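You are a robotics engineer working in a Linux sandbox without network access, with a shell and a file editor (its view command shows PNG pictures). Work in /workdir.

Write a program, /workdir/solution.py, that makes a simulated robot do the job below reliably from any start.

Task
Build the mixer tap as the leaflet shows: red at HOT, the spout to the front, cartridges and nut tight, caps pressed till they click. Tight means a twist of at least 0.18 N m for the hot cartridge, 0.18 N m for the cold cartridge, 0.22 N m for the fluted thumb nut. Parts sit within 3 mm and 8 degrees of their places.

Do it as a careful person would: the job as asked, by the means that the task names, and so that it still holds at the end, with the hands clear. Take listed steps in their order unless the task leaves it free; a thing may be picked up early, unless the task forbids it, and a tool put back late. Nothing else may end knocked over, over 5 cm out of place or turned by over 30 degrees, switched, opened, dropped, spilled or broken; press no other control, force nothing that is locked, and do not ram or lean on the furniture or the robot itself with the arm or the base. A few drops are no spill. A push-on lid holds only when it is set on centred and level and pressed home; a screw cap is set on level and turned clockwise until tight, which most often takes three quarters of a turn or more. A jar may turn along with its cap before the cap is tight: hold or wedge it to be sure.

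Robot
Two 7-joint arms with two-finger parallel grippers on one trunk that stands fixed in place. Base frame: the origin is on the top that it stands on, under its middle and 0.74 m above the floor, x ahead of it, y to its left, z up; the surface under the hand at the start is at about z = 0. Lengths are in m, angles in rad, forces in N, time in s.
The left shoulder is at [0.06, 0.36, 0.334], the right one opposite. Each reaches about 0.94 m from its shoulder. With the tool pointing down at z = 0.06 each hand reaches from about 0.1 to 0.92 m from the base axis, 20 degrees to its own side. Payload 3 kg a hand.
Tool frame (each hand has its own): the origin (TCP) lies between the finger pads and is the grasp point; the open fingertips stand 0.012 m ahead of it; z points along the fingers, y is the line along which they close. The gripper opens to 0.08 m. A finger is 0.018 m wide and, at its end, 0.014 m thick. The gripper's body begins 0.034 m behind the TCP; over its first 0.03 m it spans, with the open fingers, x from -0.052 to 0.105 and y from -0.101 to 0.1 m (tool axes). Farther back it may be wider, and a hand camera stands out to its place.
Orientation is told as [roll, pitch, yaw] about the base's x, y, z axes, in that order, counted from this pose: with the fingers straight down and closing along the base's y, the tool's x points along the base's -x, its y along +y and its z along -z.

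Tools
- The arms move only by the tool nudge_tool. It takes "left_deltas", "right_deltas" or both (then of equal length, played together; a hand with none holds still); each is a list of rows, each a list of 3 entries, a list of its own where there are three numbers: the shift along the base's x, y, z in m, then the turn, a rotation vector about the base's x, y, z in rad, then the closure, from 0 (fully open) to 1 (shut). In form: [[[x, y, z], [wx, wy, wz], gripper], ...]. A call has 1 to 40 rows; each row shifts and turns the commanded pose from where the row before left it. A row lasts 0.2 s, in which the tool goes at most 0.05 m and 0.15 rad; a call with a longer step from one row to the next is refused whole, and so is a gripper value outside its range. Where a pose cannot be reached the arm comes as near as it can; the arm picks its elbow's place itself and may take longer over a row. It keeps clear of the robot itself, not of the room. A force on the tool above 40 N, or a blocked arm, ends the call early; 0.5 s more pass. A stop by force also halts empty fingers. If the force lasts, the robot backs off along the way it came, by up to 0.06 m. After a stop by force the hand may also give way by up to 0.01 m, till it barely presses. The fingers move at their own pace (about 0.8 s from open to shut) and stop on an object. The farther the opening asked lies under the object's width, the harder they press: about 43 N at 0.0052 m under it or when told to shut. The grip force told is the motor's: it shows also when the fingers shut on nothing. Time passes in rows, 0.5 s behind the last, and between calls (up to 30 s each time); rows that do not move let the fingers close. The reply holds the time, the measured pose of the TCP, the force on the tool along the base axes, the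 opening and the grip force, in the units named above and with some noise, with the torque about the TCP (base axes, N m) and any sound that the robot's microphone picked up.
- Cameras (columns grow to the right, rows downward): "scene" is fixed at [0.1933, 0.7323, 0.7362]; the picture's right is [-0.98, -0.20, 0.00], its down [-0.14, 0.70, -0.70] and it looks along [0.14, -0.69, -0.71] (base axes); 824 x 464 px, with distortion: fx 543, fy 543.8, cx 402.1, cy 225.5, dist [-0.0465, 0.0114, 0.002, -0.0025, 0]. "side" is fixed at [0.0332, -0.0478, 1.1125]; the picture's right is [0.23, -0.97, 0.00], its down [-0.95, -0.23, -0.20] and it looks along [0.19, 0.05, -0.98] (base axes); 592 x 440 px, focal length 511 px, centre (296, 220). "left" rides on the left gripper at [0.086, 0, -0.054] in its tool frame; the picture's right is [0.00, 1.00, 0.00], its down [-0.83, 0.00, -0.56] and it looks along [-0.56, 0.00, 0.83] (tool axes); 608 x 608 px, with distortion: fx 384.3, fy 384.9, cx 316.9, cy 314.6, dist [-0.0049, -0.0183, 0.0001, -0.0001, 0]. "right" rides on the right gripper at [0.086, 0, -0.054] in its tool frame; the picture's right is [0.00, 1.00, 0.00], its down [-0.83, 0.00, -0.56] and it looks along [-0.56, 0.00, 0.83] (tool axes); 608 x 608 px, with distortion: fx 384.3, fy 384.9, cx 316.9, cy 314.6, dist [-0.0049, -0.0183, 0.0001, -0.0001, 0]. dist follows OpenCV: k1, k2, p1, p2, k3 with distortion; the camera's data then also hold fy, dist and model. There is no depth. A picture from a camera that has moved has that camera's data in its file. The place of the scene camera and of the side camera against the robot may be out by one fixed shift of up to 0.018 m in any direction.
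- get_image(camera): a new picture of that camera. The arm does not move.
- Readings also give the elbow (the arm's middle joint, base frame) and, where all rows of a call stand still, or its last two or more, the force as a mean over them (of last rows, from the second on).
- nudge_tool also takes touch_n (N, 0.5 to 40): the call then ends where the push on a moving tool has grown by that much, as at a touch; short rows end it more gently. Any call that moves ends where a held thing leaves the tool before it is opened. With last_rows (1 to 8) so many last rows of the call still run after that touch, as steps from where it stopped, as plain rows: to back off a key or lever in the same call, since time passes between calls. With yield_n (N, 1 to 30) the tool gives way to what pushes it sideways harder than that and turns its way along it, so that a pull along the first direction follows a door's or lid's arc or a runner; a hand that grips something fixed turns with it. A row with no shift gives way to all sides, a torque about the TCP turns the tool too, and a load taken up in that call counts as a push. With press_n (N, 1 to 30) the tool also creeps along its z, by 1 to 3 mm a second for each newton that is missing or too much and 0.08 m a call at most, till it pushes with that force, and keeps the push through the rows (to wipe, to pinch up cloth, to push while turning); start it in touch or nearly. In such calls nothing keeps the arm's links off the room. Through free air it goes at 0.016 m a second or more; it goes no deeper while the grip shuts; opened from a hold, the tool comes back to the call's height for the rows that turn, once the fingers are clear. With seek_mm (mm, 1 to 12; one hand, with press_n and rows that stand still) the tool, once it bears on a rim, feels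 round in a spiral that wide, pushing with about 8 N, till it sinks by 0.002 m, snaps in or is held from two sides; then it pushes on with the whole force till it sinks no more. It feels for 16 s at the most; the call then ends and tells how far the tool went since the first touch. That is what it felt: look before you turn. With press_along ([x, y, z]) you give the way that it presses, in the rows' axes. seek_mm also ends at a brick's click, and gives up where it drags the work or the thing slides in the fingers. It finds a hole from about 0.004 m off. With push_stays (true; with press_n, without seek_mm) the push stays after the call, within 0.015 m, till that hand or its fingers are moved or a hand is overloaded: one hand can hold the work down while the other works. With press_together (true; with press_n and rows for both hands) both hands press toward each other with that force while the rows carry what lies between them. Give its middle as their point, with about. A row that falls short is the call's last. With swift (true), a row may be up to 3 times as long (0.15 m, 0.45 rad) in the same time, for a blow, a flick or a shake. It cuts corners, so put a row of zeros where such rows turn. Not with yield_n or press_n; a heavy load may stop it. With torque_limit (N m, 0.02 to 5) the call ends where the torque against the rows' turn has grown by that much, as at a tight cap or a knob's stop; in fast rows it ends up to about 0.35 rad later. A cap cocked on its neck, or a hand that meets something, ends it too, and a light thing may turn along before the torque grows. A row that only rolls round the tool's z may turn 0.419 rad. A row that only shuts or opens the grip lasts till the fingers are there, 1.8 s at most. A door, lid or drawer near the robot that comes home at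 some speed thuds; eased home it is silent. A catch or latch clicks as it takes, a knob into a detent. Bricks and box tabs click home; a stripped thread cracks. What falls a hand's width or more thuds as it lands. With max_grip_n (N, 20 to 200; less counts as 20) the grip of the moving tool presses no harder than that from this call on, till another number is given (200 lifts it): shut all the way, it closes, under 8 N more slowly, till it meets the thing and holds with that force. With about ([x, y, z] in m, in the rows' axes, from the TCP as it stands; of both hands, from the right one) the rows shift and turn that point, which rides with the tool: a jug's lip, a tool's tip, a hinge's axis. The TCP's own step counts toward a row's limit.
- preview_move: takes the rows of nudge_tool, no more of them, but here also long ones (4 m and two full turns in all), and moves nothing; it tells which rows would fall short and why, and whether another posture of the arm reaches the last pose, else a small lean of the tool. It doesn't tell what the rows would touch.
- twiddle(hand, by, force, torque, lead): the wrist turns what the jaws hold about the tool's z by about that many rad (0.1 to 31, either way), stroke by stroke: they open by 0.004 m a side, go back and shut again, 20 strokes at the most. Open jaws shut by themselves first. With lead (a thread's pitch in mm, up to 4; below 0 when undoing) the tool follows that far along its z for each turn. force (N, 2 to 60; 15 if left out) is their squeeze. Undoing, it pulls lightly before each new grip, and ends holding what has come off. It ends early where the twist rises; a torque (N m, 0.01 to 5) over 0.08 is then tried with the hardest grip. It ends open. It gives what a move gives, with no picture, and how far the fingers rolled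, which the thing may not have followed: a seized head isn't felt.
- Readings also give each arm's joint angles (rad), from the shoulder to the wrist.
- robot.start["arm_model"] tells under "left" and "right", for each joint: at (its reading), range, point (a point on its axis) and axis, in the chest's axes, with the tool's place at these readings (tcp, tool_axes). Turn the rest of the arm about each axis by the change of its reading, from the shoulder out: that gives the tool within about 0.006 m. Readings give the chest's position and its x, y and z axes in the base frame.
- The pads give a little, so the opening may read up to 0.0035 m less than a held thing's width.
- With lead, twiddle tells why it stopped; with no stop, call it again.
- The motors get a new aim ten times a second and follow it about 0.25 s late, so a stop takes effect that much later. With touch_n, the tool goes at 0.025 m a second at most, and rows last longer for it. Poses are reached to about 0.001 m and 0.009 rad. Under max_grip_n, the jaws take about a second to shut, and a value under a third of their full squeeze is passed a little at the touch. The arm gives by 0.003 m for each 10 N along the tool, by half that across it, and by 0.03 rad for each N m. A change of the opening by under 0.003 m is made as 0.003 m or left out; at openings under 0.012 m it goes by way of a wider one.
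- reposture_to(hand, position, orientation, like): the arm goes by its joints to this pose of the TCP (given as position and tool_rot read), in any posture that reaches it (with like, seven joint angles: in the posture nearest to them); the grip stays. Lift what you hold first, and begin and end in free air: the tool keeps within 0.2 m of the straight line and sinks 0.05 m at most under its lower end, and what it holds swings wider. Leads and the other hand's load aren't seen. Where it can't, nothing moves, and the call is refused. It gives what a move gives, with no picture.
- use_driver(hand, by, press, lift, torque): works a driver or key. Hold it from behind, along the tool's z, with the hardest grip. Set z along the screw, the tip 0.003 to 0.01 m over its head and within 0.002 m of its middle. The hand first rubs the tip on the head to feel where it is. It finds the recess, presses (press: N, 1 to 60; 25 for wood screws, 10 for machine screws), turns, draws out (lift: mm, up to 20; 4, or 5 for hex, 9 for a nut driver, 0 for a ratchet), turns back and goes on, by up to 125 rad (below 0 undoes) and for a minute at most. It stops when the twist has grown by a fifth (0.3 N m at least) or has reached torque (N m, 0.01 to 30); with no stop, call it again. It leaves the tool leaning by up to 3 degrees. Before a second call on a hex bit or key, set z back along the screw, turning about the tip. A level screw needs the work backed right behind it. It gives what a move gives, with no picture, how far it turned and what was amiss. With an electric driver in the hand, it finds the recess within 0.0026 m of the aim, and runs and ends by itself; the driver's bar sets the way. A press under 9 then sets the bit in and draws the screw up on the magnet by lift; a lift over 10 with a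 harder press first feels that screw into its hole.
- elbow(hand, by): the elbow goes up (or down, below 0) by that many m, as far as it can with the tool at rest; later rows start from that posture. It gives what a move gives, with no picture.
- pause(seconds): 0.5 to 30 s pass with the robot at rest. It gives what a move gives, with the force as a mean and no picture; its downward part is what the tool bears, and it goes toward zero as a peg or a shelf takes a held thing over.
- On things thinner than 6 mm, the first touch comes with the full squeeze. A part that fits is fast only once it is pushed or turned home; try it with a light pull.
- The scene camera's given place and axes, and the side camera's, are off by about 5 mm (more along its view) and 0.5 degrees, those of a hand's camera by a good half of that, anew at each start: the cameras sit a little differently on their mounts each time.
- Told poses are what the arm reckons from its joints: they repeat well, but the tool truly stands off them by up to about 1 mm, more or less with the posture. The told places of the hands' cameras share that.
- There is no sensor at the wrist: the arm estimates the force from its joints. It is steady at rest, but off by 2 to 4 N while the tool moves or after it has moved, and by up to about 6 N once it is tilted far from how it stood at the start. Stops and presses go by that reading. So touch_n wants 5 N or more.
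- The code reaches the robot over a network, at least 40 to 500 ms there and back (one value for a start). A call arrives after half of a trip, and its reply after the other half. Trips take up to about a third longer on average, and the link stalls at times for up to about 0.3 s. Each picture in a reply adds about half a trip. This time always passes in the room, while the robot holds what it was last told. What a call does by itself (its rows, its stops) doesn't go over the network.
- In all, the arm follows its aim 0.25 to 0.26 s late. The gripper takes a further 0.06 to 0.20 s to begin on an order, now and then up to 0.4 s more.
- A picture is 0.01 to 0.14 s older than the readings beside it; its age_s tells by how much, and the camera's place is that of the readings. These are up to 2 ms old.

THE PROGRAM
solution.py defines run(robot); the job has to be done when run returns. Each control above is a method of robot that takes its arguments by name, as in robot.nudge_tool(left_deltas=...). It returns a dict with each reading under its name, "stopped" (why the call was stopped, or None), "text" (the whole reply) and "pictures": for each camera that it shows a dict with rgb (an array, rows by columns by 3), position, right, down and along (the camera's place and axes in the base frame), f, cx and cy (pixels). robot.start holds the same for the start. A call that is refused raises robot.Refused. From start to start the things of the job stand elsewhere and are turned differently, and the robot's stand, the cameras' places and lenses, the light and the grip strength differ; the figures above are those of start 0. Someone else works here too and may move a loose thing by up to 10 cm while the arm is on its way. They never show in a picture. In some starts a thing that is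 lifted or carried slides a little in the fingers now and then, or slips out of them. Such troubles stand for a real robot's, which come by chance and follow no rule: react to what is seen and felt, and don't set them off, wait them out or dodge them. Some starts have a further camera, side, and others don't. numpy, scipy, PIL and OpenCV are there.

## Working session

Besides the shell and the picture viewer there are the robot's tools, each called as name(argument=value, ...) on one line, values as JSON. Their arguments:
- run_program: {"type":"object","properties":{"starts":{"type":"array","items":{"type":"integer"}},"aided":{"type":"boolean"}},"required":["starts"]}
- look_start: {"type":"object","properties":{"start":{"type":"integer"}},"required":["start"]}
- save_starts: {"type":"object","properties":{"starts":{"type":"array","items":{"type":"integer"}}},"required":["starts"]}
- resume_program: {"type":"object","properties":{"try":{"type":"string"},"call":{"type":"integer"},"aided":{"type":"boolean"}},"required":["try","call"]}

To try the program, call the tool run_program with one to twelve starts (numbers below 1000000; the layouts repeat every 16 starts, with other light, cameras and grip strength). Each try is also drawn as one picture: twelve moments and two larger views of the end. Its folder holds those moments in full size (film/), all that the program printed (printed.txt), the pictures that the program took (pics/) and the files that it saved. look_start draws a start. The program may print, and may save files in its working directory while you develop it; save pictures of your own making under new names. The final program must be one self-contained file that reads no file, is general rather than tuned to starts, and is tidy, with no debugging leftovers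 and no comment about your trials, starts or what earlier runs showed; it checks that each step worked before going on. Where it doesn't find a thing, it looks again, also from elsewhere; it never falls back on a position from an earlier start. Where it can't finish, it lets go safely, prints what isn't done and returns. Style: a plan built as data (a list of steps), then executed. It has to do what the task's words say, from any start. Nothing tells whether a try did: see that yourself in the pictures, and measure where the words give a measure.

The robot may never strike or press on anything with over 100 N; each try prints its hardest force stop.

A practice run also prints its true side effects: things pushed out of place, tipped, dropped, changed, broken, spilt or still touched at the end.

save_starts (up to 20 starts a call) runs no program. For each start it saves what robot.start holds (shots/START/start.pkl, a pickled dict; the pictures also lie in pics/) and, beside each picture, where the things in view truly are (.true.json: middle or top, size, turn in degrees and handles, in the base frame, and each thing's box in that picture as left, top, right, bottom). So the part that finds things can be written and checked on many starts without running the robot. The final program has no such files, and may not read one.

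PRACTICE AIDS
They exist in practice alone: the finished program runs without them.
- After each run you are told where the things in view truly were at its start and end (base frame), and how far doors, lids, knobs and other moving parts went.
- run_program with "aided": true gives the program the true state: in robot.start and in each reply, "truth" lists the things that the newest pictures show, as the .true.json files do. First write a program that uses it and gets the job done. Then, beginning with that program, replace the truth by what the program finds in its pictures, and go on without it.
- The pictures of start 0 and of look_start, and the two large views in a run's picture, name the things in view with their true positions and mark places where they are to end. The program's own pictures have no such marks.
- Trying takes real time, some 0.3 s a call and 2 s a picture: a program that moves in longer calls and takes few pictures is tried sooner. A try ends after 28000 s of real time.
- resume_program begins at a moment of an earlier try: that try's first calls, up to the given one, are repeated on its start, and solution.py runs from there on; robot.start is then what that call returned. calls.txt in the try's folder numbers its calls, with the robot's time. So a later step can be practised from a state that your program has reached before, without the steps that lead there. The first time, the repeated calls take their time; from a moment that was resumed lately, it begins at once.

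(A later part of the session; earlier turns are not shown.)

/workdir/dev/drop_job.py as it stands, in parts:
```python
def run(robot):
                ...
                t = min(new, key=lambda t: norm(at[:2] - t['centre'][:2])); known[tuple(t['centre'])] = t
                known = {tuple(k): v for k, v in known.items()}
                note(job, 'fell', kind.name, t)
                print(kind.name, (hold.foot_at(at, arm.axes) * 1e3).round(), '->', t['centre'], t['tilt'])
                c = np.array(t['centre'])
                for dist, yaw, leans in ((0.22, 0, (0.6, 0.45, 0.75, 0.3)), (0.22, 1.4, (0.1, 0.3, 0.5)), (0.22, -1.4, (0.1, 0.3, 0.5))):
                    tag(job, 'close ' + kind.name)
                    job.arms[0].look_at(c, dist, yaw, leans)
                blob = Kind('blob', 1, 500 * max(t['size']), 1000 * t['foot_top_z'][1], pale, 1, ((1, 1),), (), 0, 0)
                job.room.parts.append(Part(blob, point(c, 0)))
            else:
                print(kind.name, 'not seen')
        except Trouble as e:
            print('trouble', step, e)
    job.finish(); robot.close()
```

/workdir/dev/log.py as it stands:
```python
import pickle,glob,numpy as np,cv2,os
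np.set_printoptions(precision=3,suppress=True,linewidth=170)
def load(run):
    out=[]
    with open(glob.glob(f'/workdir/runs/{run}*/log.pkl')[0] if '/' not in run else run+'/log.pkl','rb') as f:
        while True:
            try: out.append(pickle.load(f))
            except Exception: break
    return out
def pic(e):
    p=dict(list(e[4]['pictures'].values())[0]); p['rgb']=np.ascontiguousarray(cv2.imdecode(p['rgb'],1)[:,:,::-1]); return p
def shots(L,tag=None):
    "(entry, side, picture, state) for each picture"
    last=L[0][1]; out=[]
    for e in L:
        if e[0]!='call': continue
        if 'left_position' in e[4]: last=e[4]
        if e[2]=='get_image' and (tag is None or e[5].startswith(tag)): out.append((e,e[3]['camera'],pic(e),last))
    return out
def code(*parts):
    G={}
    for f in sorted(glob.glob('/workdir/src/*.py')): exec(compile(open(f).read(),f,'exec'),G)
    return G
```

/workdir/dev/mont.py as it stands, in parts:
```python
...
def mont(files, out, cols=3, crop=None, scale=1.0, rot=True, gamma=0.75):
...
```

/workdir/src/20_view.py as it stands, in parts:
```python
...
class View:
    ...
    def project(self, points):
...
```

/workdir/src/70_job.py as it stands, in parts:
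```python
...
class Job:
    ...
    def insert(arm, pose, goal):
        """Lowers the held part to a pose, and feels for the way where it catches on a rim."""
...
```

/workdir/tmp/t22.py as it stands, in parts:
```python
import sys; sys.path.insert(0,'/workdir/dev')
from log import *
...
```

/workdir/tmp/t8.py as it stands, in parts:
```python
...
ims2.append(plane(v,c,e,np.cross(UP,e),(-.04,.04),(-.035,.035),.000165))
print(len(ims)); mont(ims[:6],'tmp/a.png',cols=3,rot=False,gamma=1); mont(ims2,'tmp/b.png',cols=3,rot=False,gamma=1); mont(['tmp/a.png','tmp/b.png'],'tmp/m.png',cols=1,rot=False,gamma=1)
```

run_program(starts=[1,3,4,6,7,8,10,14], aided=true)

```text
start 1: the program ran to its end; ended at 642 s after 364 calls; force stops 0; side effects: none; picture: runs/031_start1/film.png
truly, at the start (base frame, m): wide flange middle [0.416, 0.026, 0.005], turned -61.0 degrees; seal ring middle [0.185, 0.449, 0.027], turned -78.0 degrees; bell shroud middle [0.293, 0.319, 0.022], turned 133.0 degrees; spindle bush middle [0.386, 0.534, 0.006], turned -176.0 degrees; cross handle middle [0.475, 0.321, 0.007], turned -102.0 degrees; slip ring middle [0.206, 0.343, 0.027], turned -78.0 degrees; wide flange middle [0.207, 0.019, 0.005], turned 70.0 degrees; seal ring middle [0.124, -0.1, 0.027], turned -109.0 degrees; bell shroud middle [0.442, -0.232, 0.022], turned -176.0 degrees; spindle bush middle [0.495, -0.135, 0.006], turned 115.0 degrees; cross handle middle [0.294, -0.14, 0.007], turned -155.0 degrees; slip ring middle [0.089, -0.203, 0.027], turned -109.0 degrees; swivel spout middle [0.148, 0.17, 0.023], turned -173.0 degrees; hot cartridge middle [0.196, 0.396, 0.034], turned -78.0 degrees; index cap middle [0.283, 0.41, 0.006], turned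 -97.0 degrees; cold cartridge middle [0.106, -0.152, 0.034], turned -109.0 degrees
truly, at the end (base frame, m): 
bush [435. -96.  14.] -> [0.482, -0.125, 0.006] 0
flange [319. 148.  62.] -> [0.401, 0.171, 0.005] 0
handle [316. -20.  76.] -> [0.315, -0.083, 0.013] 26
bell [324. 204.  50.] -> [0.298, 0.248, 0.022] 0
nut not seen
slip ring not seen
blue cap not seen
seal not seen
flange not seen
bell not seen
cold cartridge not seen
trouble set the spout on the middle seat the spout is not where it was
handle not seen
slip ring not seen
red cap not seen
bush not seen
hot cartridge not seen
seal not seen
real 542 cpu 61

start 3: the program crashed; ended at 652 s after 367 calls; force stops 1, the hardest at 40 N; side effects: none; picture: runs/031_start3/film.png
truly, at the start (base frame, m): wide flange middle [0.185, 0.187, 0.005], turned 76.0 degrees; seal ring middle [0.313, 0.402, 0.027], turned -110.0 degrees; bell shroud middle [0.388, 0.514, 0.022], turned -179.0 degrees; spindle bush middle [0.476, 0.382, 0.006], turned -124.0 degrees; cross handle middle [0.071, 0.174, 0.007], turned -68.0 degrees; slip ring middle [0.276, 0.301, 0.027], turned -110.0 degrees; wide flange middle [0.496, -0.331, 0.005], turned -117.0 degrees; seal ring middle [0.144, -0.079, 0.027], turned -106.0 degrees; bell shroud middle [0.487, -0.15, 0.022], turned -134.0 degrees; spindle bush middle [0.17, 0.012, 0.006], turned 124.0 degrees; cross handle middle [0.241, -0.387, 0.007], turned 109.0 degrees; slip ring middle [0.114, -0.183, 0.027], turned -106.0 degrees; swivel spout middle [0.273, 0.155, 0.023], turned -10.0 degrees; hot cartridge middle [0.294, 0.352, 0.034], turned -110.0 degrees; index cap middle [0.537, 0.289, 0.006], turned -66.0 degrees; cold cartridge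 middle [0.129, -0.131, 0.034], turned -106.0 degrees
truly, at the end (base frame, m): wide flange middle [0.198, -0.034, 0.005], turned 72.0 degrees; seal ring middle [0.313, 0.402, 0.027], turned -110.0 degrees; bell shroud middle [0.388, 0.514, 0.022], turned -179.0 degrees; spindle bush middle [0.476, 0.382, 0.006], turned -124.0 degrees; cross handle middle [0.102, 0.165, 0.007], turned -71.0 degrees; slip ring middle [0.295, 0.212, 0.003], turned -125.0 degrees; wide flange middle [0.538, -0.109, 0.005], turned -100.0 degrees; seal ring middle [0.223, -0.087, 0.003], turned -122.0 degrees; bell shroud middle [0.395, -0.097, 0.021], turned -87.0 degrees; spindle bush middle [0.31, 0.026, 0.008], turned 29.0 degrees; cross handle middle [0.273, -0.034, 0.007], turned 75.0 degrees; slip ring middle [0.114, -0.183, 0.027], turned -106.0 degrees; swivel spout middle [0.224, 0.162, 0.015], turned 50.0 degrees; hot cartridge middle [0.339, 0.325, 0.013], turned -112.0 degrees; index cap middle [0.478, 0.27, 0.006], turned -109.0 degrees; cold cartridge middle [0.139, -0.127, 0.044], turned -106.0 degrees
95, 0.212, 0.003] 180
seal [247. -94.  26.] -> [0.223, -0.087, 0.003] 0
blue cap not seen
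red cap [448. 270.  13.] -> [0.478, 0.27, 0.006] 0
bush [352.  -6.  61.] -> [0.31, 0.026, 0.008] 90
bell [392. -62.  41.] -> [0.395, -0.097, 0.021] 90
handle [124. 152.  48.] -> [0.102, 0.165, 0.007] 0
flange [537. -69.  13.] -> [0.538, -0.109, 0.005] 0
cold cartridge [ 170. -120.   30.] -> [0.139, -0.127, 0.044] 0
handle [374.  -6. 104.] -> [0.273, -0.034, 0.007] 0
Traceback (most recent call last):
  File "solution.py", line 1859, in run
    arm = job.fetch(kind, goal); hold = arm.hold
  File "solution.py", line 1566, in fetch
    self.make_room(parts[0])
    ~~~~~~~~~~~~~~^^^^^^^^^^
  File "solution.py", line 1543, in make_room
    return self.put_aside(self.take(other, way, hold))
                          ~~~~~~~~~^^^^^^^^^^^^^^^^^^
  File "solution.py", line 1441, in take
    seen = refine(view, refine(view, part, 0.008), 1.5 * MM, 0, 0.15)
                        ~~~~~~^^^^^^^^^^^^^^^^^^^
  File "solution.py", line 712, in refine
    best, sharpness = search(score, reaches, [0.5 * MM, 0.5 * MM, 0.7 * MM, 0.03])
                      ~~~~~~^^^^^^^^^^^^^^^^^^^^^^^^^^^^^^^^^^^^^^^^^^^^^^^^^^^^^^
  File "solution.py", line 700, in search
    scores = np.concatenate([score(some) for some in np.array_split(offsets, len(offsets) // 1000 + 1)])
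                             ~~~~~^^^^^^
  File "solution.py", line 709, in score
    return edge_fit(view, part.kind, part.foot + offsets[:, :3], turn(UP, part.yaw + offsets[:, 3]))
  File "solution.py", line 687, in edge_fit
    points, ways = outline(kind, feet, axes, view.origin)
                   ~~~~~~~^^^^^^^^^^^^^^^^^^^^^^^^^^^^^^^
  File "solution.py", line 672, in outline
    points = np.vstack([MM * (radius * ring + height * UP) for radius, height in kind.rims]) @ back + feet[:, None]
             ~~~~~~~~~^^^^^^^^^^^^^^^^^^^^^^^^^^^^^^^^^^^^^^^^^^^^^^^^^^^^^^^^^^^^^^^^^^^^^^
ValueError: need at least one array to concatenate

start 4: the program ran to its end; ended at 1756 s after 1036 calls; force stops 0; side effects: none; picture: runs/031_start4/film.png
truly, at the start (base frame, m): wide flange middle [0.468, 0.189, 0.005], turned -57.0 degrees; seal ring middle [0.296, 0.247, 0.027], turned -111.0 degrees; bell shroud middle [0.546, 0.327, 0.022], turned -167.0 degrees; spindle bush middle [0.377, 0.143, 0.006], turned 14.0 degrees; cross handle middle [0.106, 0.161, 0.007], turned 90.0 degrees; slip ring middle [0.258, 0.146, 0.027], turned -111.0 degrees; wide flange middle [0.527, -0.059, 0.005], turned 75.0 degrees; seal ring middle [0.284, -0.31, 0.027], turned -107.0 degrees; bell shroud middle [0.127, -0.237, 0.022], turned 49.0 degrees; spindle bush middle [0.411, -0.342, 0.006], turned 165.0 degrees; cross handle middle [0.427, -0.235, 0.007], turned 5.0 degrees; slip ring middle [0.252, -0.413, 0.027], turned -107.0 degrees; swivel spout middle [0.205, -0.076, 0.023], turned -102.0 degrees; hot cartridge middle [0.277, 0.197, 0.034], turned -111.0 degrees; index cap middle [0.377, 0.302, 0.006], turned -60.0 degrees; cold cartridge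 middle [0.268, -0.361, 0.034], turned -107.0 degrees
truly, at the end (base frame, m): wide flange middle [0.391, 0.35, 0.005], turned -58.0 degrees; seal ring middle [0.327, 0.212, 0.003], turned -97.0 degrees; bell shroud middle [0.54, 0.319, 0.022], turned -148.0 degrees; spindle bush middle [0.352, 0.069, 0.032], turned 98.0 degrees; cross handle middle [0.119, 0.049, 0.007], turned 110.0 degrees; slip ring middle [0.281, 0.061, 0.003], turned -64.0 degrees; wide flange middle [0.503, -0.067, 0.005], turned 79.0 degrees; seal ring middle [0.342, -0.204, 0.003], turned -159.0 degrees; bell shroud middle [0.207, -0.192, 0.022], turned 29.0 degrees; spindle bush middle [0.423, -0.106, 0.021], turned -89.0 degrees; cross handle middle [0.424, -0.206, 0.007], turned 8.0 degrees; slip ring middle [0.455, -0.081, 0.003], turned -64.0 degrees; swivel spout middle [0.291, -0.049, 0.037], turned -103.0 degrees; hot cartridge middle [0.37, 0.048, 0.074], turned -121.0 degrees; index cap middle [0.499, 0.172, 0.011], turned -97.0 degrees; cold cartridge middle [0.356, -0.186, 0.015], turned 107.0 degrees
handle [ 398. -172.   62.] -> [0.424, -0.206, 0.007] 0
bell [ 244. -179.   35.] -> [0.207, -0.192, 0.022] 0
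slip ring [332.  27.  63.] -> [0.281, 0.061, 0.003] 180
blue cap not seen
nut not seen
seal [357. 189.  30.] -> [0.327, 0.212, 0.003] 0
bush [ 362. -109.  105.] -> [0.423, -0.106, 0.021] 88
seal [ 345. -177.   49.] -> [0.326, -0.212, 0.003] 0
flange [466. -77.  30.] -> [0.503, -0.067, 0.005] 0
bush [370.  46. 104.] -> [0.352, 0.069, 0.032] 90
red cap [368.  54. 106.] -> [0.499, 0.172, 0.011] 90
hot cartridge [370.  47.  57.] -> [0.37, 0.048, 0.074] 0
trouble set the flange on the hot seat no hand can bring the flange to its place
spout [352. -38. 105.] -> [0.291, -0.049, 0.037] 13
slip ring [401. -64. 105.] -> [0.455, -0.081, 0.003] 0
trouble set the handle on the hot seat no hand can bring the handle to its place
cold cartridge [ 356. -172.   51.] -> [0.356, -0.186, 0.015] 108
trouble set the bell on the hot seat no hand can bring the bell to its place
real 1506 cpu 339

start 6: the program ran to its end; ended at 730 s after 410 calls; force stops 0; side effects: none; picture: runs/031_start6/film.png
truly, at the start (base frame, m): wide flange middle [0.089, -0.06, 0.005], turned 22.0 degrees; seal ring middle [0.262, 0.041, 0.027], turned -58.0 degrees; bell shroud middle [0.35, 0.212, 0.022], turned 37.0 degrees; spindle bush middle [0.396, 0.033, 0.006], turned 159.0 degrees; cross handle middle [0.154, 0.128, 0.007], turned -114.0 degrees; slip ring middle [0.319, -0.051, 0.027], turned -58.0 degrees; wide flange middle [0.509, -0.31, 0.005], turned 3.0 degrees; seal ring middle [0.145, -0.471, 0.027], turned -60.0 degrees; bell shroud middle [0.538, -0.496, 0.022], turned -91.0 degrees; spindle bush middle [0.295, -0.251, 0.006], turned 46.0 degrees; cross handle middle [0.494, -0.103, 0.007], turned -5.0 degrees; slip ring middle [0.199, -0.565, 0.027],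 turned -60.0 degrees; swivel spout middle [0.212, -0.244, 0.023], turned -23.0 degrees; hot cartridge middle [0.29, -0.005, 0.034], turned -58.0 degrees; index cap middle [0.275, 0.11, 0.006], turned 27.0 degrees; cold cartridge middle [0.172, -0.518, 0.034], turned -60.0 degrees
truly, at the end (base frame, m): 
bell [364. 158.  14.] -> [0.358, 0.176, 0.022] 0
flange [ 402. -307.   63.] -> [0.451, -0.31, 0.005] 0
nut not seen
spout [ 325. -220.   99.] -> [0.243, -0.234, 0.015] 90
red cap [375. -15.  13.] -> [0.361, 0.016, 0.006] 0
handle [ 370. -308.  104.] -> [0.376, -0.41, 0.007] 0
bush [ 499. -147.   12.] -> [0.489, -0.13, 0.006] 0
flange [ 379. -149.   63.] -> [0.244, -0.137, 0.005] 0
seal [ 268. -184.   48.] -> [0.264, -0.15, 0.01] 34
slip ring [ 331. -108.   50.] -> [0.32, -0.093, 0.012] 146
cold cartridge [ 378. -310.   57.] -> [0.454, -0.267, 0.013] 90
seal [ 182. -420.   35.] -> [0.186, -0.442, 0.003] 180
trouble set the bush on the hot seat nudge_tool was refused: -0.95 is not a number from 0 to 1
slip ring [ 393. -268.  106.] -> [0.496, -0.308, 0.003] 180
hot cartridge not seen
blue cap not seen
handle not seen
bell not seen
real 625 cpu 85

start 7: the program ran to its end; ended at 1309 s after 716 calls; force stops 0; side effects: none; picture: runs/031_start7/film.png
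truly, at the start (base frame, m): wide flange middle [0.604, 0.269, 0.005], turned -113.0 degrees; seal ring middle [0.332, 0.317, 0.027], turned -101.0 degrees; bell shroud middle [0.474, 0.06, 0.022], turned 34.0 degrees; spindle bush middle [0.281, 0.388, 0.006], turned 38.0 degrees; cross handle middle [0.472, 0.183, 0.007], turned 170.0 degrees; slip ring middle [0.31, 0.211, 0.027], turned -101.0 degrees; wide flange middle [0.152, -0.026, 0.005], turned 122.0 degrees; seal ring middle [0.334, -0.294, 0.027], turned -83.0 degrees; bell shroud middle [0.459, -0.181, 0.022], turned 135.0 degrees; spindle bush middle [0.213, -0.186, 0.006], turned 87.0 degrees; cross handle middle [0.44, -0.296, 0.007], turned -113.0 degrees; slip ring middle [0.347, -0.401, 0.027], turned -83.0 degrees; swivel spout middle [0.281, -0.001, 0.023], turned -4.0 degrees; hot cartridge middle [0.321, 0.264, 0.034], turned -101.0 degrees; index cap middle [0.41, 0.291, 0.006], turned -101.0 degrees; cold cartridge middle [0.341, -0.348, 0.034], turned -83.0 degrees
truly, at the end (base frame, m): wide flange middle [0.6, 0.274, 0.005], turned -113.0 degrees; seal ring middle [0.34, 0.294, 0.023], turned -106.0 degrees; bell shroud middle [0.379, 0.044, 0.059], turned 18.0 degrees; spindle bush middle [0.281, 0.388, 0.006], turned 38.0 degrees; cross handle middle [0.448, 0.152, 0.007], turned 172.0 degrees; slip ring middle [0.304, 0.023, 0.011], turned -63.0 degrees; wide flange middle [0.128, -0.048, 0.005], turned 88.0 degrees; seal ring middle [0.351, -0.193, 0.003], turned 121.0 degrees; bell shroud middle [0.514, -0.214, 0.021], turned 81.0 degrees; spindle bush middle [0.282, -0.127, 0.006], turned 75.0 degrees; cross handle middle [0.394, -0.158, 0.021], turned -113.0 degrees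; slip ring middle [0.303, -0.201, 0.003], turned -38.0 degrees; swivel spout middle [0.276, 0.005, 0.023], turned -11.0 degrees; hot cartridge middle [0.21, 0.153, 0.028], turned -100.0 degrees; index cap middle [0.4, 0.219, 0.006], turned -95.0 degrees; cold cartridge middle [0.37, -0.108, 0.074], turned -60.0 degrees
spout [293.  41.  34.] -> [0.28, 0.004, 0.023] 0
nut not seen
seal [354. 267.  74.] -> [0.34, 0.294, 0.023] 17
blue cap not seen
handle [431. 129.  26.] -> [0.448, 0.152, 0.007] 0
bell [368.  67. 108.] -> [0.379, 0.044, 0.059] 26
handle [ 373. -118.   76.] -> [0.393, -0.157, 0.021] 0
slip ring [364. -33. 101.] -> [0.304, 0.023, 0.011] 29
trouble set the flange on the hot seat the flange slipped out of the right hand
trouble set the bush on the hot seat no hand can bring the bush to its place
slip ring [ 296. -164.   27.] -> [0.303, -0.201, 0.003] 0
bush [ 299. -125.   35.] -> [0.282, -0.127, 0.006] 0
trouble set the hot cartridge on the hot seat the jaws did not close on the hot cartridge as they should
bell [ 349. -110.  108.] -> [0.514, -0.214, 0.021] 90
seal [ 368. -108.   62.] -> [0.351, -0.193, 0.003] 180
cold cartridge [ 369. -108.   57.] -> [0.37, -0.108, 0.074] 0
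red cap [393. 194.  24.] -> [0.4, 0.219, 0.006] 0
real 1099 cpu 199

start 8: the program ran to its end; ended at 852 s after 479 calls; force stops 0; side effects: none; picture: runs/031_start8/film.png
truly, at the start (base frame, m): wide flange middle [0.49, 0.123, 0.005], turned -44.0 degrees; seal ring middle [0.191, 0.401, 0.027], turned -67.0 degrees; bell shroud middle [0.621, 0.4, 0.022], turned -36.0 degrees; spindle bush middle [0.375, 0.293, 0.006], turned -75.0 degrees; cross handle middle [0.217, 0.554, 0.007], turned -147.0 degrees; slip ring middle [0.234, 0.302, 0.027], turned -67.0 degrees; wide flange middle [0.482, 0.297, 0.005], turned 15.0 degrees; seal ring middle [0.167, -0.007, 0.027], turned -100.0 degrees; bell shroud middle [0.227, -0.288, 0.022], turned -129.0 degrees; spindle bush middle [0.382, -0.079, 0.006], turned 17.0 degrees; cross handle middle [0.495, -0.152, 0.007], turned -100.0 degrees; slip ring middle [0.148, -0.114, 0.027], turned -100.0 degrees; swivel spout middle [0.244, 0.172, 0.023], turned -7.0 degrees; hot cartridge middle [0.212, 0.352, 0.034], turned -67.0 degrees; index cap middle [0.477, 0.397, 0.006], turned 52.0 degrees; cold cartridge middle [0.158, -0.06, 0.034], turned -100.0 degrees
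truly, at the end (base frame, m): wide flange middle [0.473, 0.081, 0.005], turned -132.0 degrees; seal ring middle [0.273, 0.385, 0.003], turned -66.0 degrees; bell shroud middle [0.521, 0.365, 0.022], turned -43.0 degrees; spindle bush middle [0.386, 0.281, 0.008], turned -23.0 degrees; cross handle middle [0.313, 0.327, 0.007], turned 135.0 degrees; slip ring middle [0.41, 0.169, 0.023], turned -117.0 degrees; wide flange middle [0.49, 0.245, 0.005], turned -137.0 degrees; seal ring middle [0.17, -0.005, 0.027], turned -96.0 degrees; bell shroud middle [0.253, -0.217, 0.022], turned -130.0 degrees; spindle bush middle [0.547, 0.115, 0.007], turned 60.0 degrees; cross handle middle [0.478, -0.032, 0.007], turned -137.0 degrees; slip ring middle [0.257, -0.003, 0.003], turned -107.0 degrees; swivel spout middle [0.301, -0.01, 0.014], turned -6.0 degrees; hot cartridge middle [0.253, 0.312, 0.044], turned -64.0 degrees; index cap middle [0.465, 0.361, 0.011], turned 46.0 degrees; cold cartridge middle [0.233, 0.013, 0.012], turned 135.0 degrees
seal [218.   6.  35.] -> [0.17, -0.006, 0.027] 8
flange [385.  52.  62.] -> [0.473, 0.081, 0.005] 180
nut not seen
bell [ 279. -194.   21.] -> [0.253, -0.217, 0.022] 0
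slip ring [378. 120. 108.] -> [0.41, 0.169, 0.023] 158
spout [369. 121.  99.] -> [0.301, -0.01, 0.014] 99
bush [370. 216.  63.] -> [0.386, 0.281, 0.008] 90
bush [376.  46.  91.] -> [0.547, 0.115, 0.007] 90
handle [468.  -1.  26.] -> [0.478, -0.032, 0.007] 0
bell [500. 371.  17.] -> [0.521, 0.365, 0.022] 0
handle [331. 286.  26.] -> [0.313, 0.327, 0.007] 0
flange [377. 213.  64.] -> [0.49, 0.245, 0.005] 0
blue cap not seen
slip ring [286.  27.  55.] -> [0.251, -0.003, 0.003] 0
hot cartridge [294. 275.  31.] -> [0.253, 0.312, 0.044] 0
seal [322. 383.  25.] -> [0.273, 0.385, 0.003] 0
cold cartridge [255. -10.  55.] -> [0.233, 0.013, 0.012] 93
red cap [367. 204. 106.] -> [0.465, 0.361, 0.011] 90
real 680 cpu 66

start 10: the program ran to its end; ended at 903 s after 507 calls; force stops 0; side effects: none; picture: runs/031_start10/film.png
truly, at the start (base frame, m): wide flange middle [0.229, 0.339, 0.005], turned 174.0 degrees; seal ring middle [0.317, 0.31, 0.027], turned -74.0 degrees; bell shroud middle [0.23, 0.2, 0.022], turned 17.0 degrees; spindle bush middle [0.219, -0.057, 0.006], turned 94.0 degrees; cross handle middle [0.152, 0.062, 0.007], turned -163.0 degrees; slip ring middle [0.347, 0.206, 0.027], turned -74.0 degrees; wide flange middle [0.226, -0.486, 0.005], turned -173.0 degrees; seal ring middle [0.244, -0.258, 0.027], turned -97.0 degrees; bell shroud middle [0.168, -0.169, 0.022], turned -162.0 degrees; spindle bush middle [0.455, -0.385, 0.006], turned 38.0 degrees; cross handle middle [0.45, -0.198, 0.007], turned 111.0 degrees; slip ring middle [0.232, -0.365, 0.027], turned -97.0 degrees; swivel spout middle [0.24, 0.067, 0.023], turned -1.0 degrees; hot cartridge middle [0.332, 0.258, 0.034], turned -74.0 degrees; index cap middle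 [0.409, 0.228, 0.006], turned -35.0 degrees; cold cartridge middle [0.238, -0.311, 0.034], turned -97.0 degrees
truly, at the end (base frame, m): wide flange middle [0.276, 0.241, 0.005], turned -166.0 degrees; seal ring middle [0.121, -0.032, 0.003], turned 80.0 degrees; bell shroud middle [0.281, 0.181, 0.021], turned 111.0 degrees; spindle bush middle [0.293, -0.052, 0.006], turned 15.0 degrees; cross handle middle [0.37, 0.047, 0.057], turned -89.0 degrees; slip ring middle [0.454, 0.037, 0.003], turned -65.0 degrees; wide flange middle [0.445, -0.248, 0.005], turned -160.0 degrees; seal ring middle [0.266, -0.243, 0.013], turned -92.0 degrees; bell shroud middle [0.37, -0.108, 0.046], turned 150.0 degrees; spindle bush middle [0.337, -0.174, 0.008], turned 8.0 degrees; cross handle middle [0.438, -0.184, 0.007], turned 107.0 degrees; slip ring middle [0.256, -0.305, 0.019], turned -86.0 degrees; swivel spout middle [0.317, -0.03, 0.084], turned -90.0 degrees; hot cartridge middle [0.399, 0.148, 0.012], turned -99.0 degrees; index cap middle [0.341, 0.152, 0.006], turned 70.0 degrees; cold cartridge middle [0.302, -0.134, 0.013], turned -17.0 degrees
slip ring [401.  15.  82.] -> [0.454, 0.037, 0.003] 0
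cold cartridge [ 377. -117.   68.] -> [0.301, -0.131, 0.013] 90
flange [ 432. -209.   26.] -> [0.445, -0.248, 0.005] 0
slip ring [ 277. -264.   41.] -> [0.256, -0.305, 0.019] 0
flange [301. 202.  46.] -> [0.276, 0.241, 0.005] 0
seal [ 319. -228.   27.] -> [0.266, -0.243, 0.013] 52
red cap [376.  80.  62.] -> [0.342, 0.152, 0.006] 0
handle [ 415. -159.   60.] -> [0.438, -0.184, 0.007] 0
hot cartridge [358. 104.  53.] -> [0.397, 0.147, 0.012] 93
trouble set the blue cap on the cold seat the blue cap is not where it was
bush [287.  -8.  58.] -> [0.293, -0.052, 0.006] 180
handle [368.  55. 106.] -> [0.37, 0.047, 0.057] 0
bush [ 343. -157.   62.] -> [0.337, -0.174, 0.008] 90
trouble set the seal on the hot seat the jaws did not close on the seal as they should
nut not seen
bell [ 377. -105.  104.] -> [0.37, -0.108, 0.046] 0
spout [353. -34. 103.] -> [0.317, -0.03, 0.084] 13
bell [371. 127.  61.] -> [0.281, 0.181, 0.021] 90
real 776 cpu 109

start 14: the program ran to its end; ended at 1165 s after 623 calls; force stops 0; side effects: none; picture: runs/031_start14/film.png
truly, at the start (base frame, m): wide flange middle [0.111, 0.19, 0.005], turned -9.0 degrees; seal ring middle [0.254, 0.228, 0.027], turned -87.0 degrees; bell shroud middle [0.128, -0.138, 0.022], turned 107.0 degrees; spindle bush middle [0.353, 0.273, 0.006], turned -100.0 degrees; cross handle middle [0.504, -0.074, 0.007], turned 67.0 degrees; slip ring middle [0.26, 0.12, 0.027], turned -87.0 degrees; wide flange middle [0.443, -0.544, 0.005], turned -131.0 degrees; seal ring middle [0.255, -0.295, 0.027], turned -75.0 degrees; bell shroud middle [0.484, -0.218, 0.022], turned -11.0 degrees; spindle bush middle [0.142, -0.204, 0.006], turned -54.0 degrees; cross handle middle [0.383, -0.376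, 0.007], turned -72.0 degrees; slip ring middle [0.282, -0.399, 0.027], turned -75.0 degrees; swivel spout middle [0.244, -0.104, 0.023], turned -5.0 degrees; hot cartridge middle [0.257, 0.174, 0.034], turned -87.0 degrees; index cap middle [0.485, 0.133, 0.006], turned 83.0 degrees; cold cartridge middle [0.269, -0.347, 0.034], turned -75.0 degrees
truly, at the end (base frame, m): wide flange middle [0.121, 0.049, 0.005], turned 31.0 degrees; seal ring middle [0.429, 0.125, 0.003], turned -147.0 degrees; bell shroud middle [0.308, 0.1, 0.02], turned -177.0 degrees; spindle bush middle [0.414, 0.029, 0.008], turned -152.0 degrees; cross handle middle [0.477, -0.074, 0.007], turned 52.0 degrees; slip ring middle [0.372, 0.214, 0.003], turned -178.0 degrees; wide flange middle [0.385, -0.298, 0.005], turned -70.0 degrees; seal ring middle [0.37, -0.208, 0.049], turned -139.0 degrees; bell shroud middle [0.525, -0.302, 0.022], turned -9.0 degrees; spindle bush middle [0.215, -0.162, 0.006], turned -44.0 degrees; cross handle middle [0.382, -0.371, 0.007], turned -72.0 degrees; slip ring middle [0.286, -0.388, 0.026], turned -74.0 degrees; swivel spout middle [0.333, -0.102, 0.03], turned -168.0 degrees; hot cartridge middle [0.302, 0.132, 0.028], turned -100.0 degrees; index cap middle [0.438, 0.099, 0.006], turned 84.0 degrees; cold cartridge middle [0.269, -0.347, 0.034], turned -75.0 degrees
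handle [454. -65.  36.] -> [0.477, -0.074, 0.007] 0
trouble set the bell on the cold seat the bell is not where it was
bush [ 283. -206.   59.] -> [0.215, -0.162, 0.006] 0
bush [383. -25.  64.] -> [0.414, 0.029, 0.008] 90
seal [ 374. -208.   57.] -> [0.37, -0.208, 0.049] 0
blue cap not seen
red cap [412.  87.  12.] -> [0.438, 0.099, 0.006] 0
seal [448. 100.  24.] -> [0.429, 0.125, 0.003] 0
hot cartridge [327. 112.  20.] -> [0.302, 0.131, 0.028] 0
spout [307. -92.  62.] -> [0.333, -0.1, 0.031] 79
nut not seen
trouble set the flange on the hot seat no hand can bring the flange to its place
slip ring [310.   2.  77.] -> [0.304, 0.028, 0.003] 0
slip ring [ 319. -364.   36.] -> [0.286, -0.388, 0.026] 27
flange [ 372. -254.   64.] -> [0.385, -0.298, 0.005] 0
bell [323. -67.  78.] -> [0.308, 0.1, 0.02] 90
trouble set the cold cartridge on the cold seat the cold cartridge lies otherwise than it seemed
handle [ 372. -322.   28.] -> [0.382, -0.371, 0.007] 0
real 1015 cpu 195
```

```bash
cd /workdir && python - <<'E'
import sys; sys.path.insert(0,'dev')
from log import *
for run in ('031_start1','031_start6'):
    L=load(run); prev=None
    for e in L[1:]:
        if e[0]=='note' and e[1] in('drop',): print(run,'drop',e[2],np.round(e[3],3),end=' | ')
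        if e[0]=='call':
            n=len(e[4].get('truth') or [])
            if e[2]=='get_image': 
                if (n==0)!=(prev==0): print('\n',e[1],'truth count',n)
                prev=n
            if 'left_width' in e[4] and max(e[4]['left_width'],e[4]['right_width'])>0.082: print('\nWIDE',e[1],e[4]['left_width'],e[4]['right_width'])
E
```

```text
031_start1 drop slip ring [0.402 0.009 0.092] | 031_start1 drop cold cartridge [ 0.36  -0.121  0.091] | 031_start1 drop flange [ 0.431 -0.209  0.042] | 031_start1 drop slip ring [ 0.275 -0.264  0.056] | 031_start1 drop flange [0.292 0.206 0.06 ] | 031_start1 drop seal [ 0.313 -0.23   0.04 ] | 031_start1 drop red cap [0.376 0.08  0.076] | 031_start1 drop handle [ 0.415 -0.159  0.074] | 031_start1 drop hot cartridge [0.358 0.104 0.078] | 031_start1 drop bush [ 0.287 -0.008  0.072] | 031_start1 drop handle [0.369 0.048 0.118] | 031_start1 drop bush [ 0.347 -0.157  0.074] | 031_start1 drop nut [ 0.312 -0.087  0.064] | 031_start1 drop bell [ 0.369 -0.107  0.146] | 031_start1 drop spout [ 0.369 -0.031  0.132] | 031_start1 drop bell [0.371 0.127 0.102] | 031_start6 drop bell [0.369 0.146 0.052] | 031_start6 drop flange [ 0.405 -0.308  0.079] | 031_start6 drop nut [ 0.394 -0.252  0.123] | 031_start6 drop spout [ 0.326 -0.22   0.133] | 031_start6 drop red cap [ 0.381 -0.014  0.025] | 031_start6 drop handle [ 0.37  -0.308  0.118] | 031_start6 drop bush [ 0.499 -0.147  0.025] | 031_start6 drop flange [ 0.374 -0.149  0.079] | 031_start6 drop seal [ 0.268 -0.184  0.06 ] | 031_start6 drop slip ring [ 0.335 -0.107  0.061] | 031_start6 drop cold cartridge [ 0.372 -0.307  0.086] | 031_start6 drop seal [ 0.184 -0.422  0.05 ] | 031_start6 drop slip ring [ 0.391 -0.267  0.121] | 031_start6 drop hot cartridge [ 0.353 -0.122  0.087] | 
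 356 truth count 0
031_start6 drop blue cap [ 0.402 -0.526  0.029] | 031_start6 drop handle [0.2   0.01  0.034] | 031_start6 drop bell [ 0.414 -0.358  0.1  ] | 
```

View /workdir/runs/031_start1/film.png

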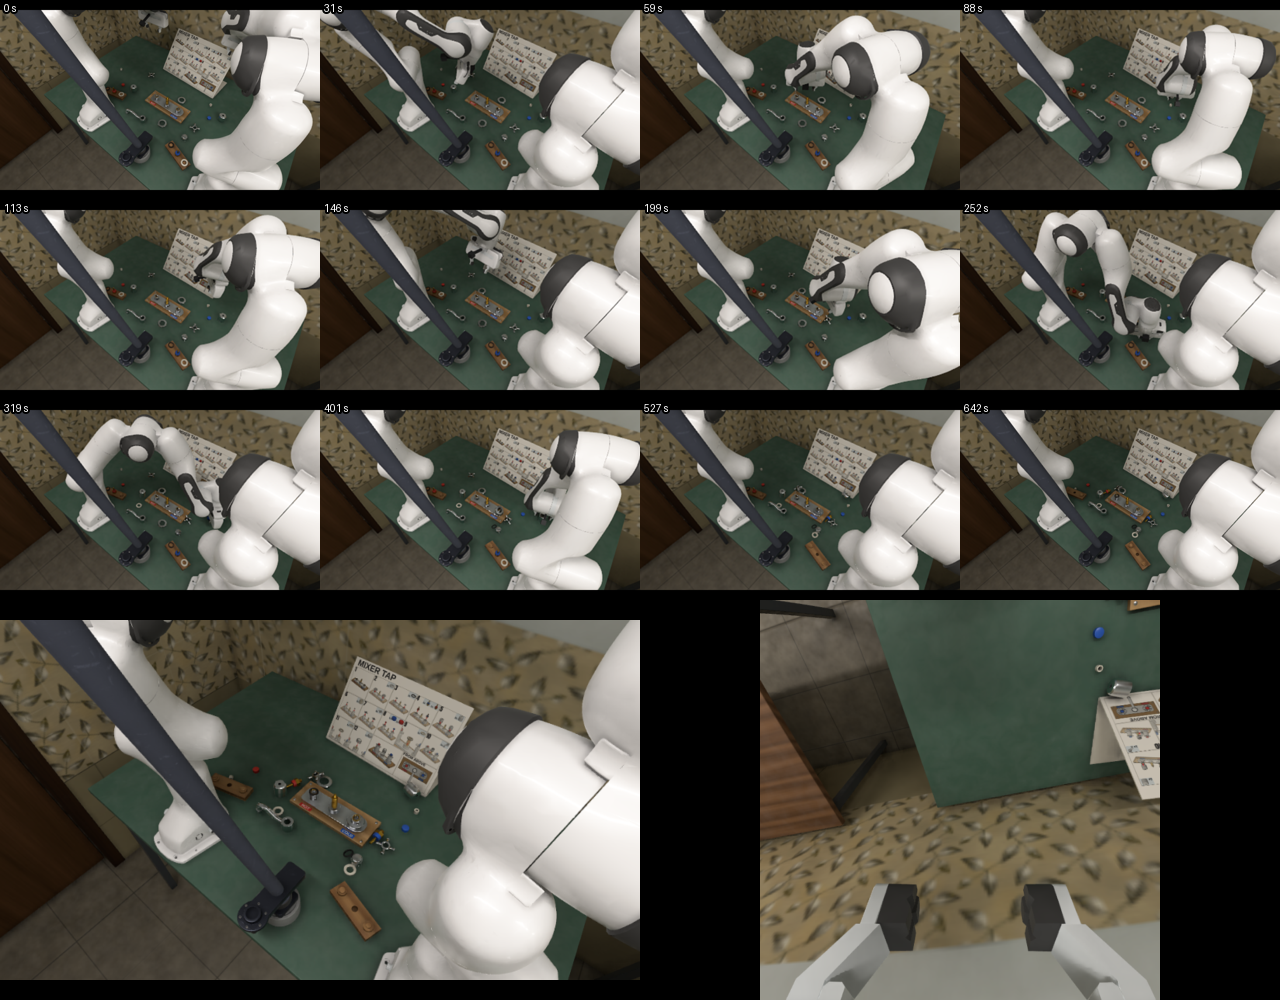

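```bash
cd /workdir && sed -i "s#with open(glob.glob(f'/workdir/runs/{run}\*/log.pkl')\[0\]#with open(sorted(glob.glob(f'/workdir/runs/{run}*/log.pkl'),key=len)[0]#" dev/log.py && cat > dev/falls.py <<'E'
import sys; sys.path.insert(0,'/workdir/dev')
from log import *
def falls(run):
    "each fall: dict(kind, at, truth, wide=[(side,pic,width)], close=[...], mounts, boards, others)"
    L=load(run); M={e[2]:e[3] for e in L if e[0]=='note' and e[1]=='mount'}; B={e[2]:e[4] for e in L if e[0]=='note' and e[1]=='mount'}
    out=[]; cur=None; last=L[0][1]
    for e in L[1:]:
        if e[0]=='note' and e[1]=='drop': cur=dict(run=run,kind=e[2],at=e[3],foot=e[4],truth=None,wide=[],close=[],M=M,B=B,n=n,seen={}); out.append(cur)
        if e[0]=='note' and e[1]=='fell': cur['truth']=e[3]
        if e[0]=='note' and e[1] in('plan','trouble'): cur=None
        if e[0]=='call':
            n=e[1]
            if 'left_position' in e[4]: last=e[4]
            if e[2]=='get_image' and cur is not None:
                item=(e[3]['camera'],e,last[e[3]['camera']+'_width'])
                if e[5].startswith('close'): cur['close'].append(item)
                elif len(cur['wide'])<2 and not cur['close']: cur['wide'].append(item)
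                for t in e[4].get('truth') or []: cur['seen'][t['name'],tuple(t['centre'])]=t
    return out
def views(G,f,which):
    return [G['View'](pic(e),f['M'][s],w) for s,e,w in f[which]]
RUNS=['031_start%d'%i for i in (1,3,4,6,7,8,10,14)]
E
cat > tmp/t23.py <<'E'
import sys; sys.path.insert(0,'/workdir/dev')
from falls import *; from mont import mont
G=code(); ims=[]
for run in RUNS:
    for f in falls(run):
        t=f['truth']
        if not t or f['kind'].split()[-1] not in sys.argv[1].split(','): continue
        if (t['tilt']==0 or (t['tilt']==180 and f['kind']!='flange')) and t['foot_top_z'][0]<0.002: continue
        for v in views(G,f,'close')[:2]:
            u=v.project(np.array(t['centre'])).round().astype(int); im=cv2.copyMakeBorder(v.rgb[:,:,::-1],90,90,90,90,0)[u[1]+15:u[1]+165,u[0]+15:u[0]+165].copy()
            cv2.putText(im,f"{run[9:]}:{f['n']} {t['tilt']}",(2,12),0,0.4,(0,255,255),1); ims.append(im)
print(len(ims)); mont(ims,'tmp/a.png',cols=8,scale=1.2,rot=False)
E
python tmp/t23.py flange,seal,ring,handle,bell
```

```text
42
```

View /workdir/tmp/a.png

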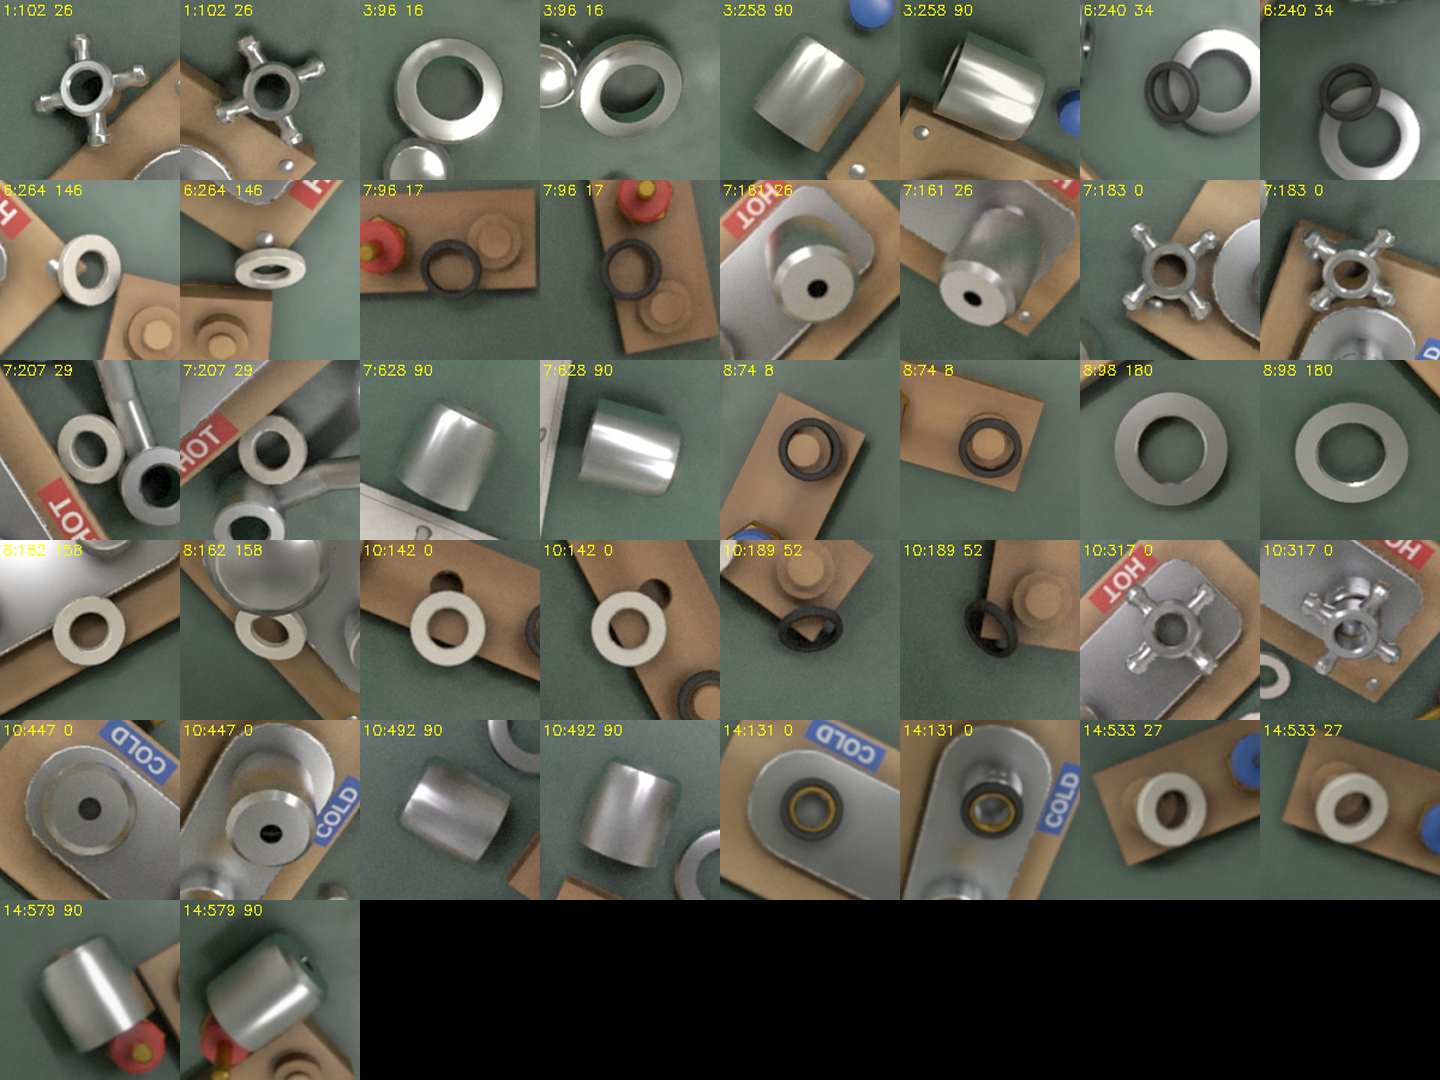

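```bash
cd /workdir && python tmp/t23.py bush,cartridge,cap,spout,nut
```

```text
50
```

View /workdir/tmp/a.png

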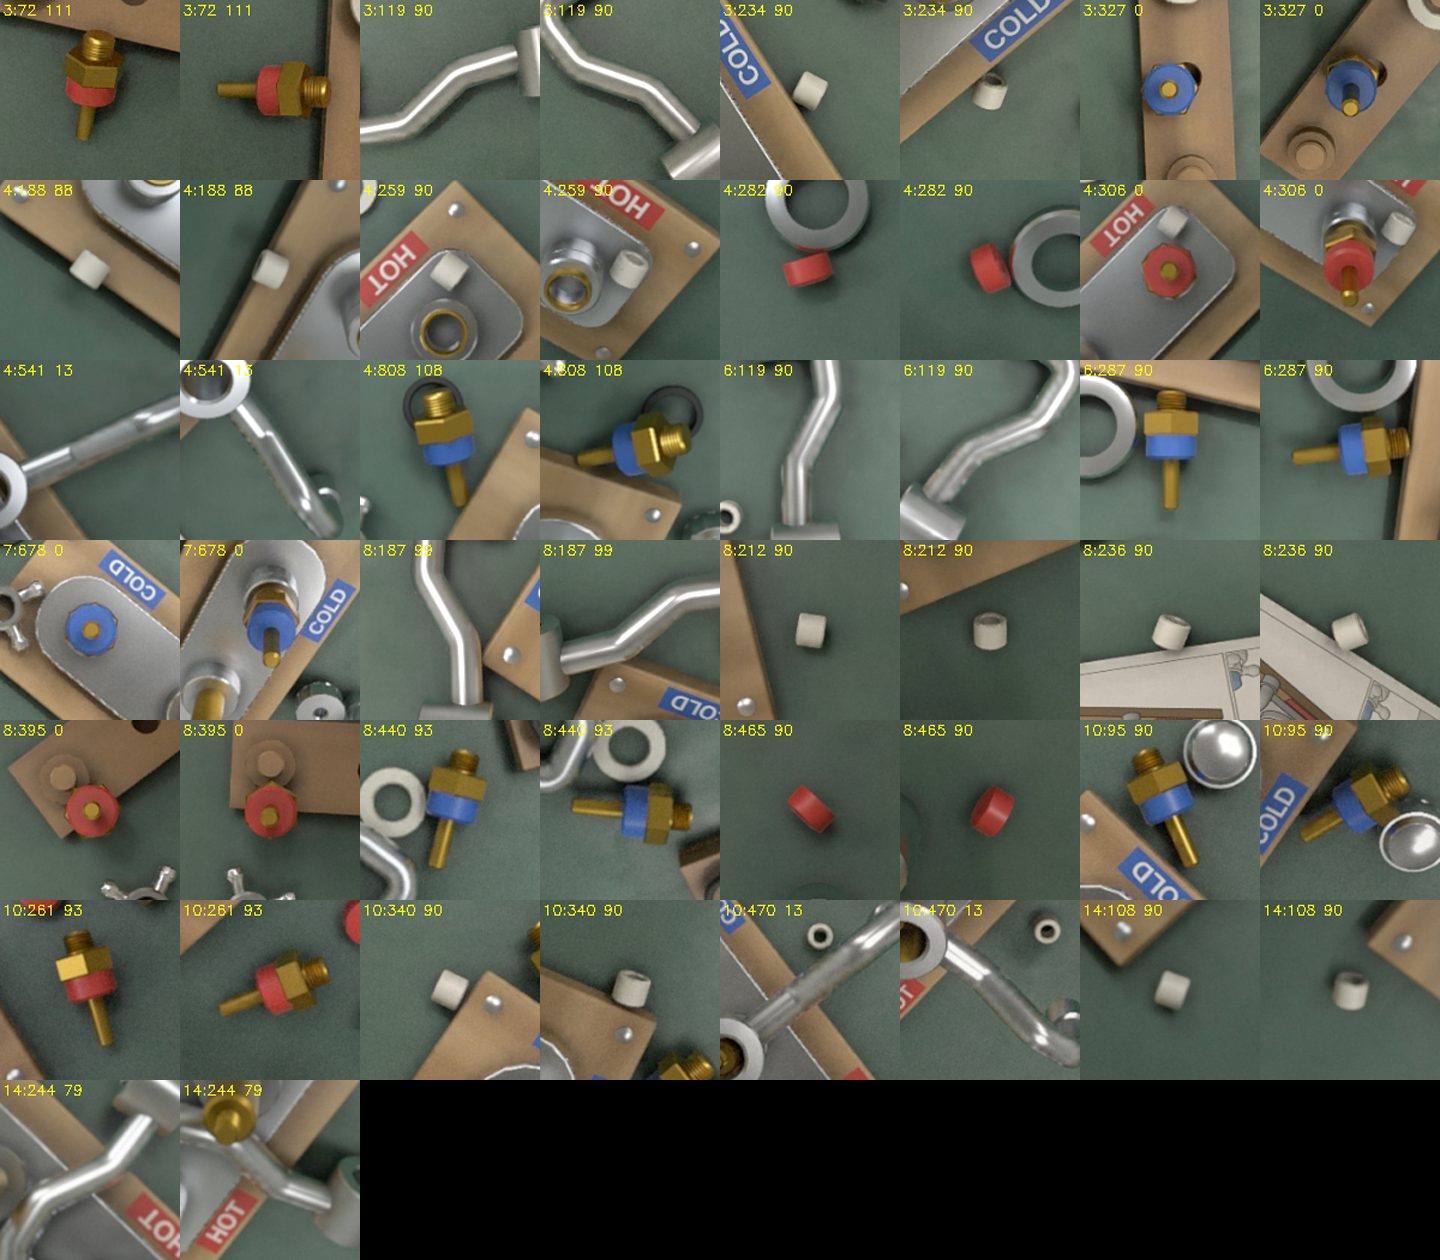

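```bash
cd /workdir && cat > tmp/t24.py <<'E'
import sys; sys.path.insert(0,'/workdir/dev')
from falls import *; from mont import mont
G=code(); ims=[]
want={('4',282):28,('8',465):28,('8',212):28,('8',98):60,('3',258):60,('14',579):60,('6',287):60}
for run in RUNS:
    for f in falls(run):
        t=f['truth']; k=(run[9:],f['n'])
        if k in want:
            h=want[k]
            for v in views(G,f,'close')[:3]:
                u=v.project(np.array(t['centre'])).round().astype(int); im=cv2.copyMakeBorder(v.rgb[:,:,::-1],90,90,90,90,0)[u[1]+90-h:u[1]+90+h,u[0]+90-h:u[0]+90+h].copy()
                ims.append(cv2.resize(im,(200,200),interpolation=cv2.INTER_CUBIC))
        if f['kind'] in('nut','blue cap'):
            v=views(G,f,'wide')[-1]; u=v.project(np.array([*f['foot'][:2],0])).round().astype(int); h=100
            ims.append(cv2.copyMakeBorder(v.rgb[:,:,::-1],200,200,200,200,0)[u[1]+200-h:u[1]+200+h,u[0]+200-h:u[0]+200+h].copy())
print(len(ims)); mont(ims,'tmp/a.png',cols=7,scale=1,rot=False)
E
python tmp/t24.py
```

```text
36
```

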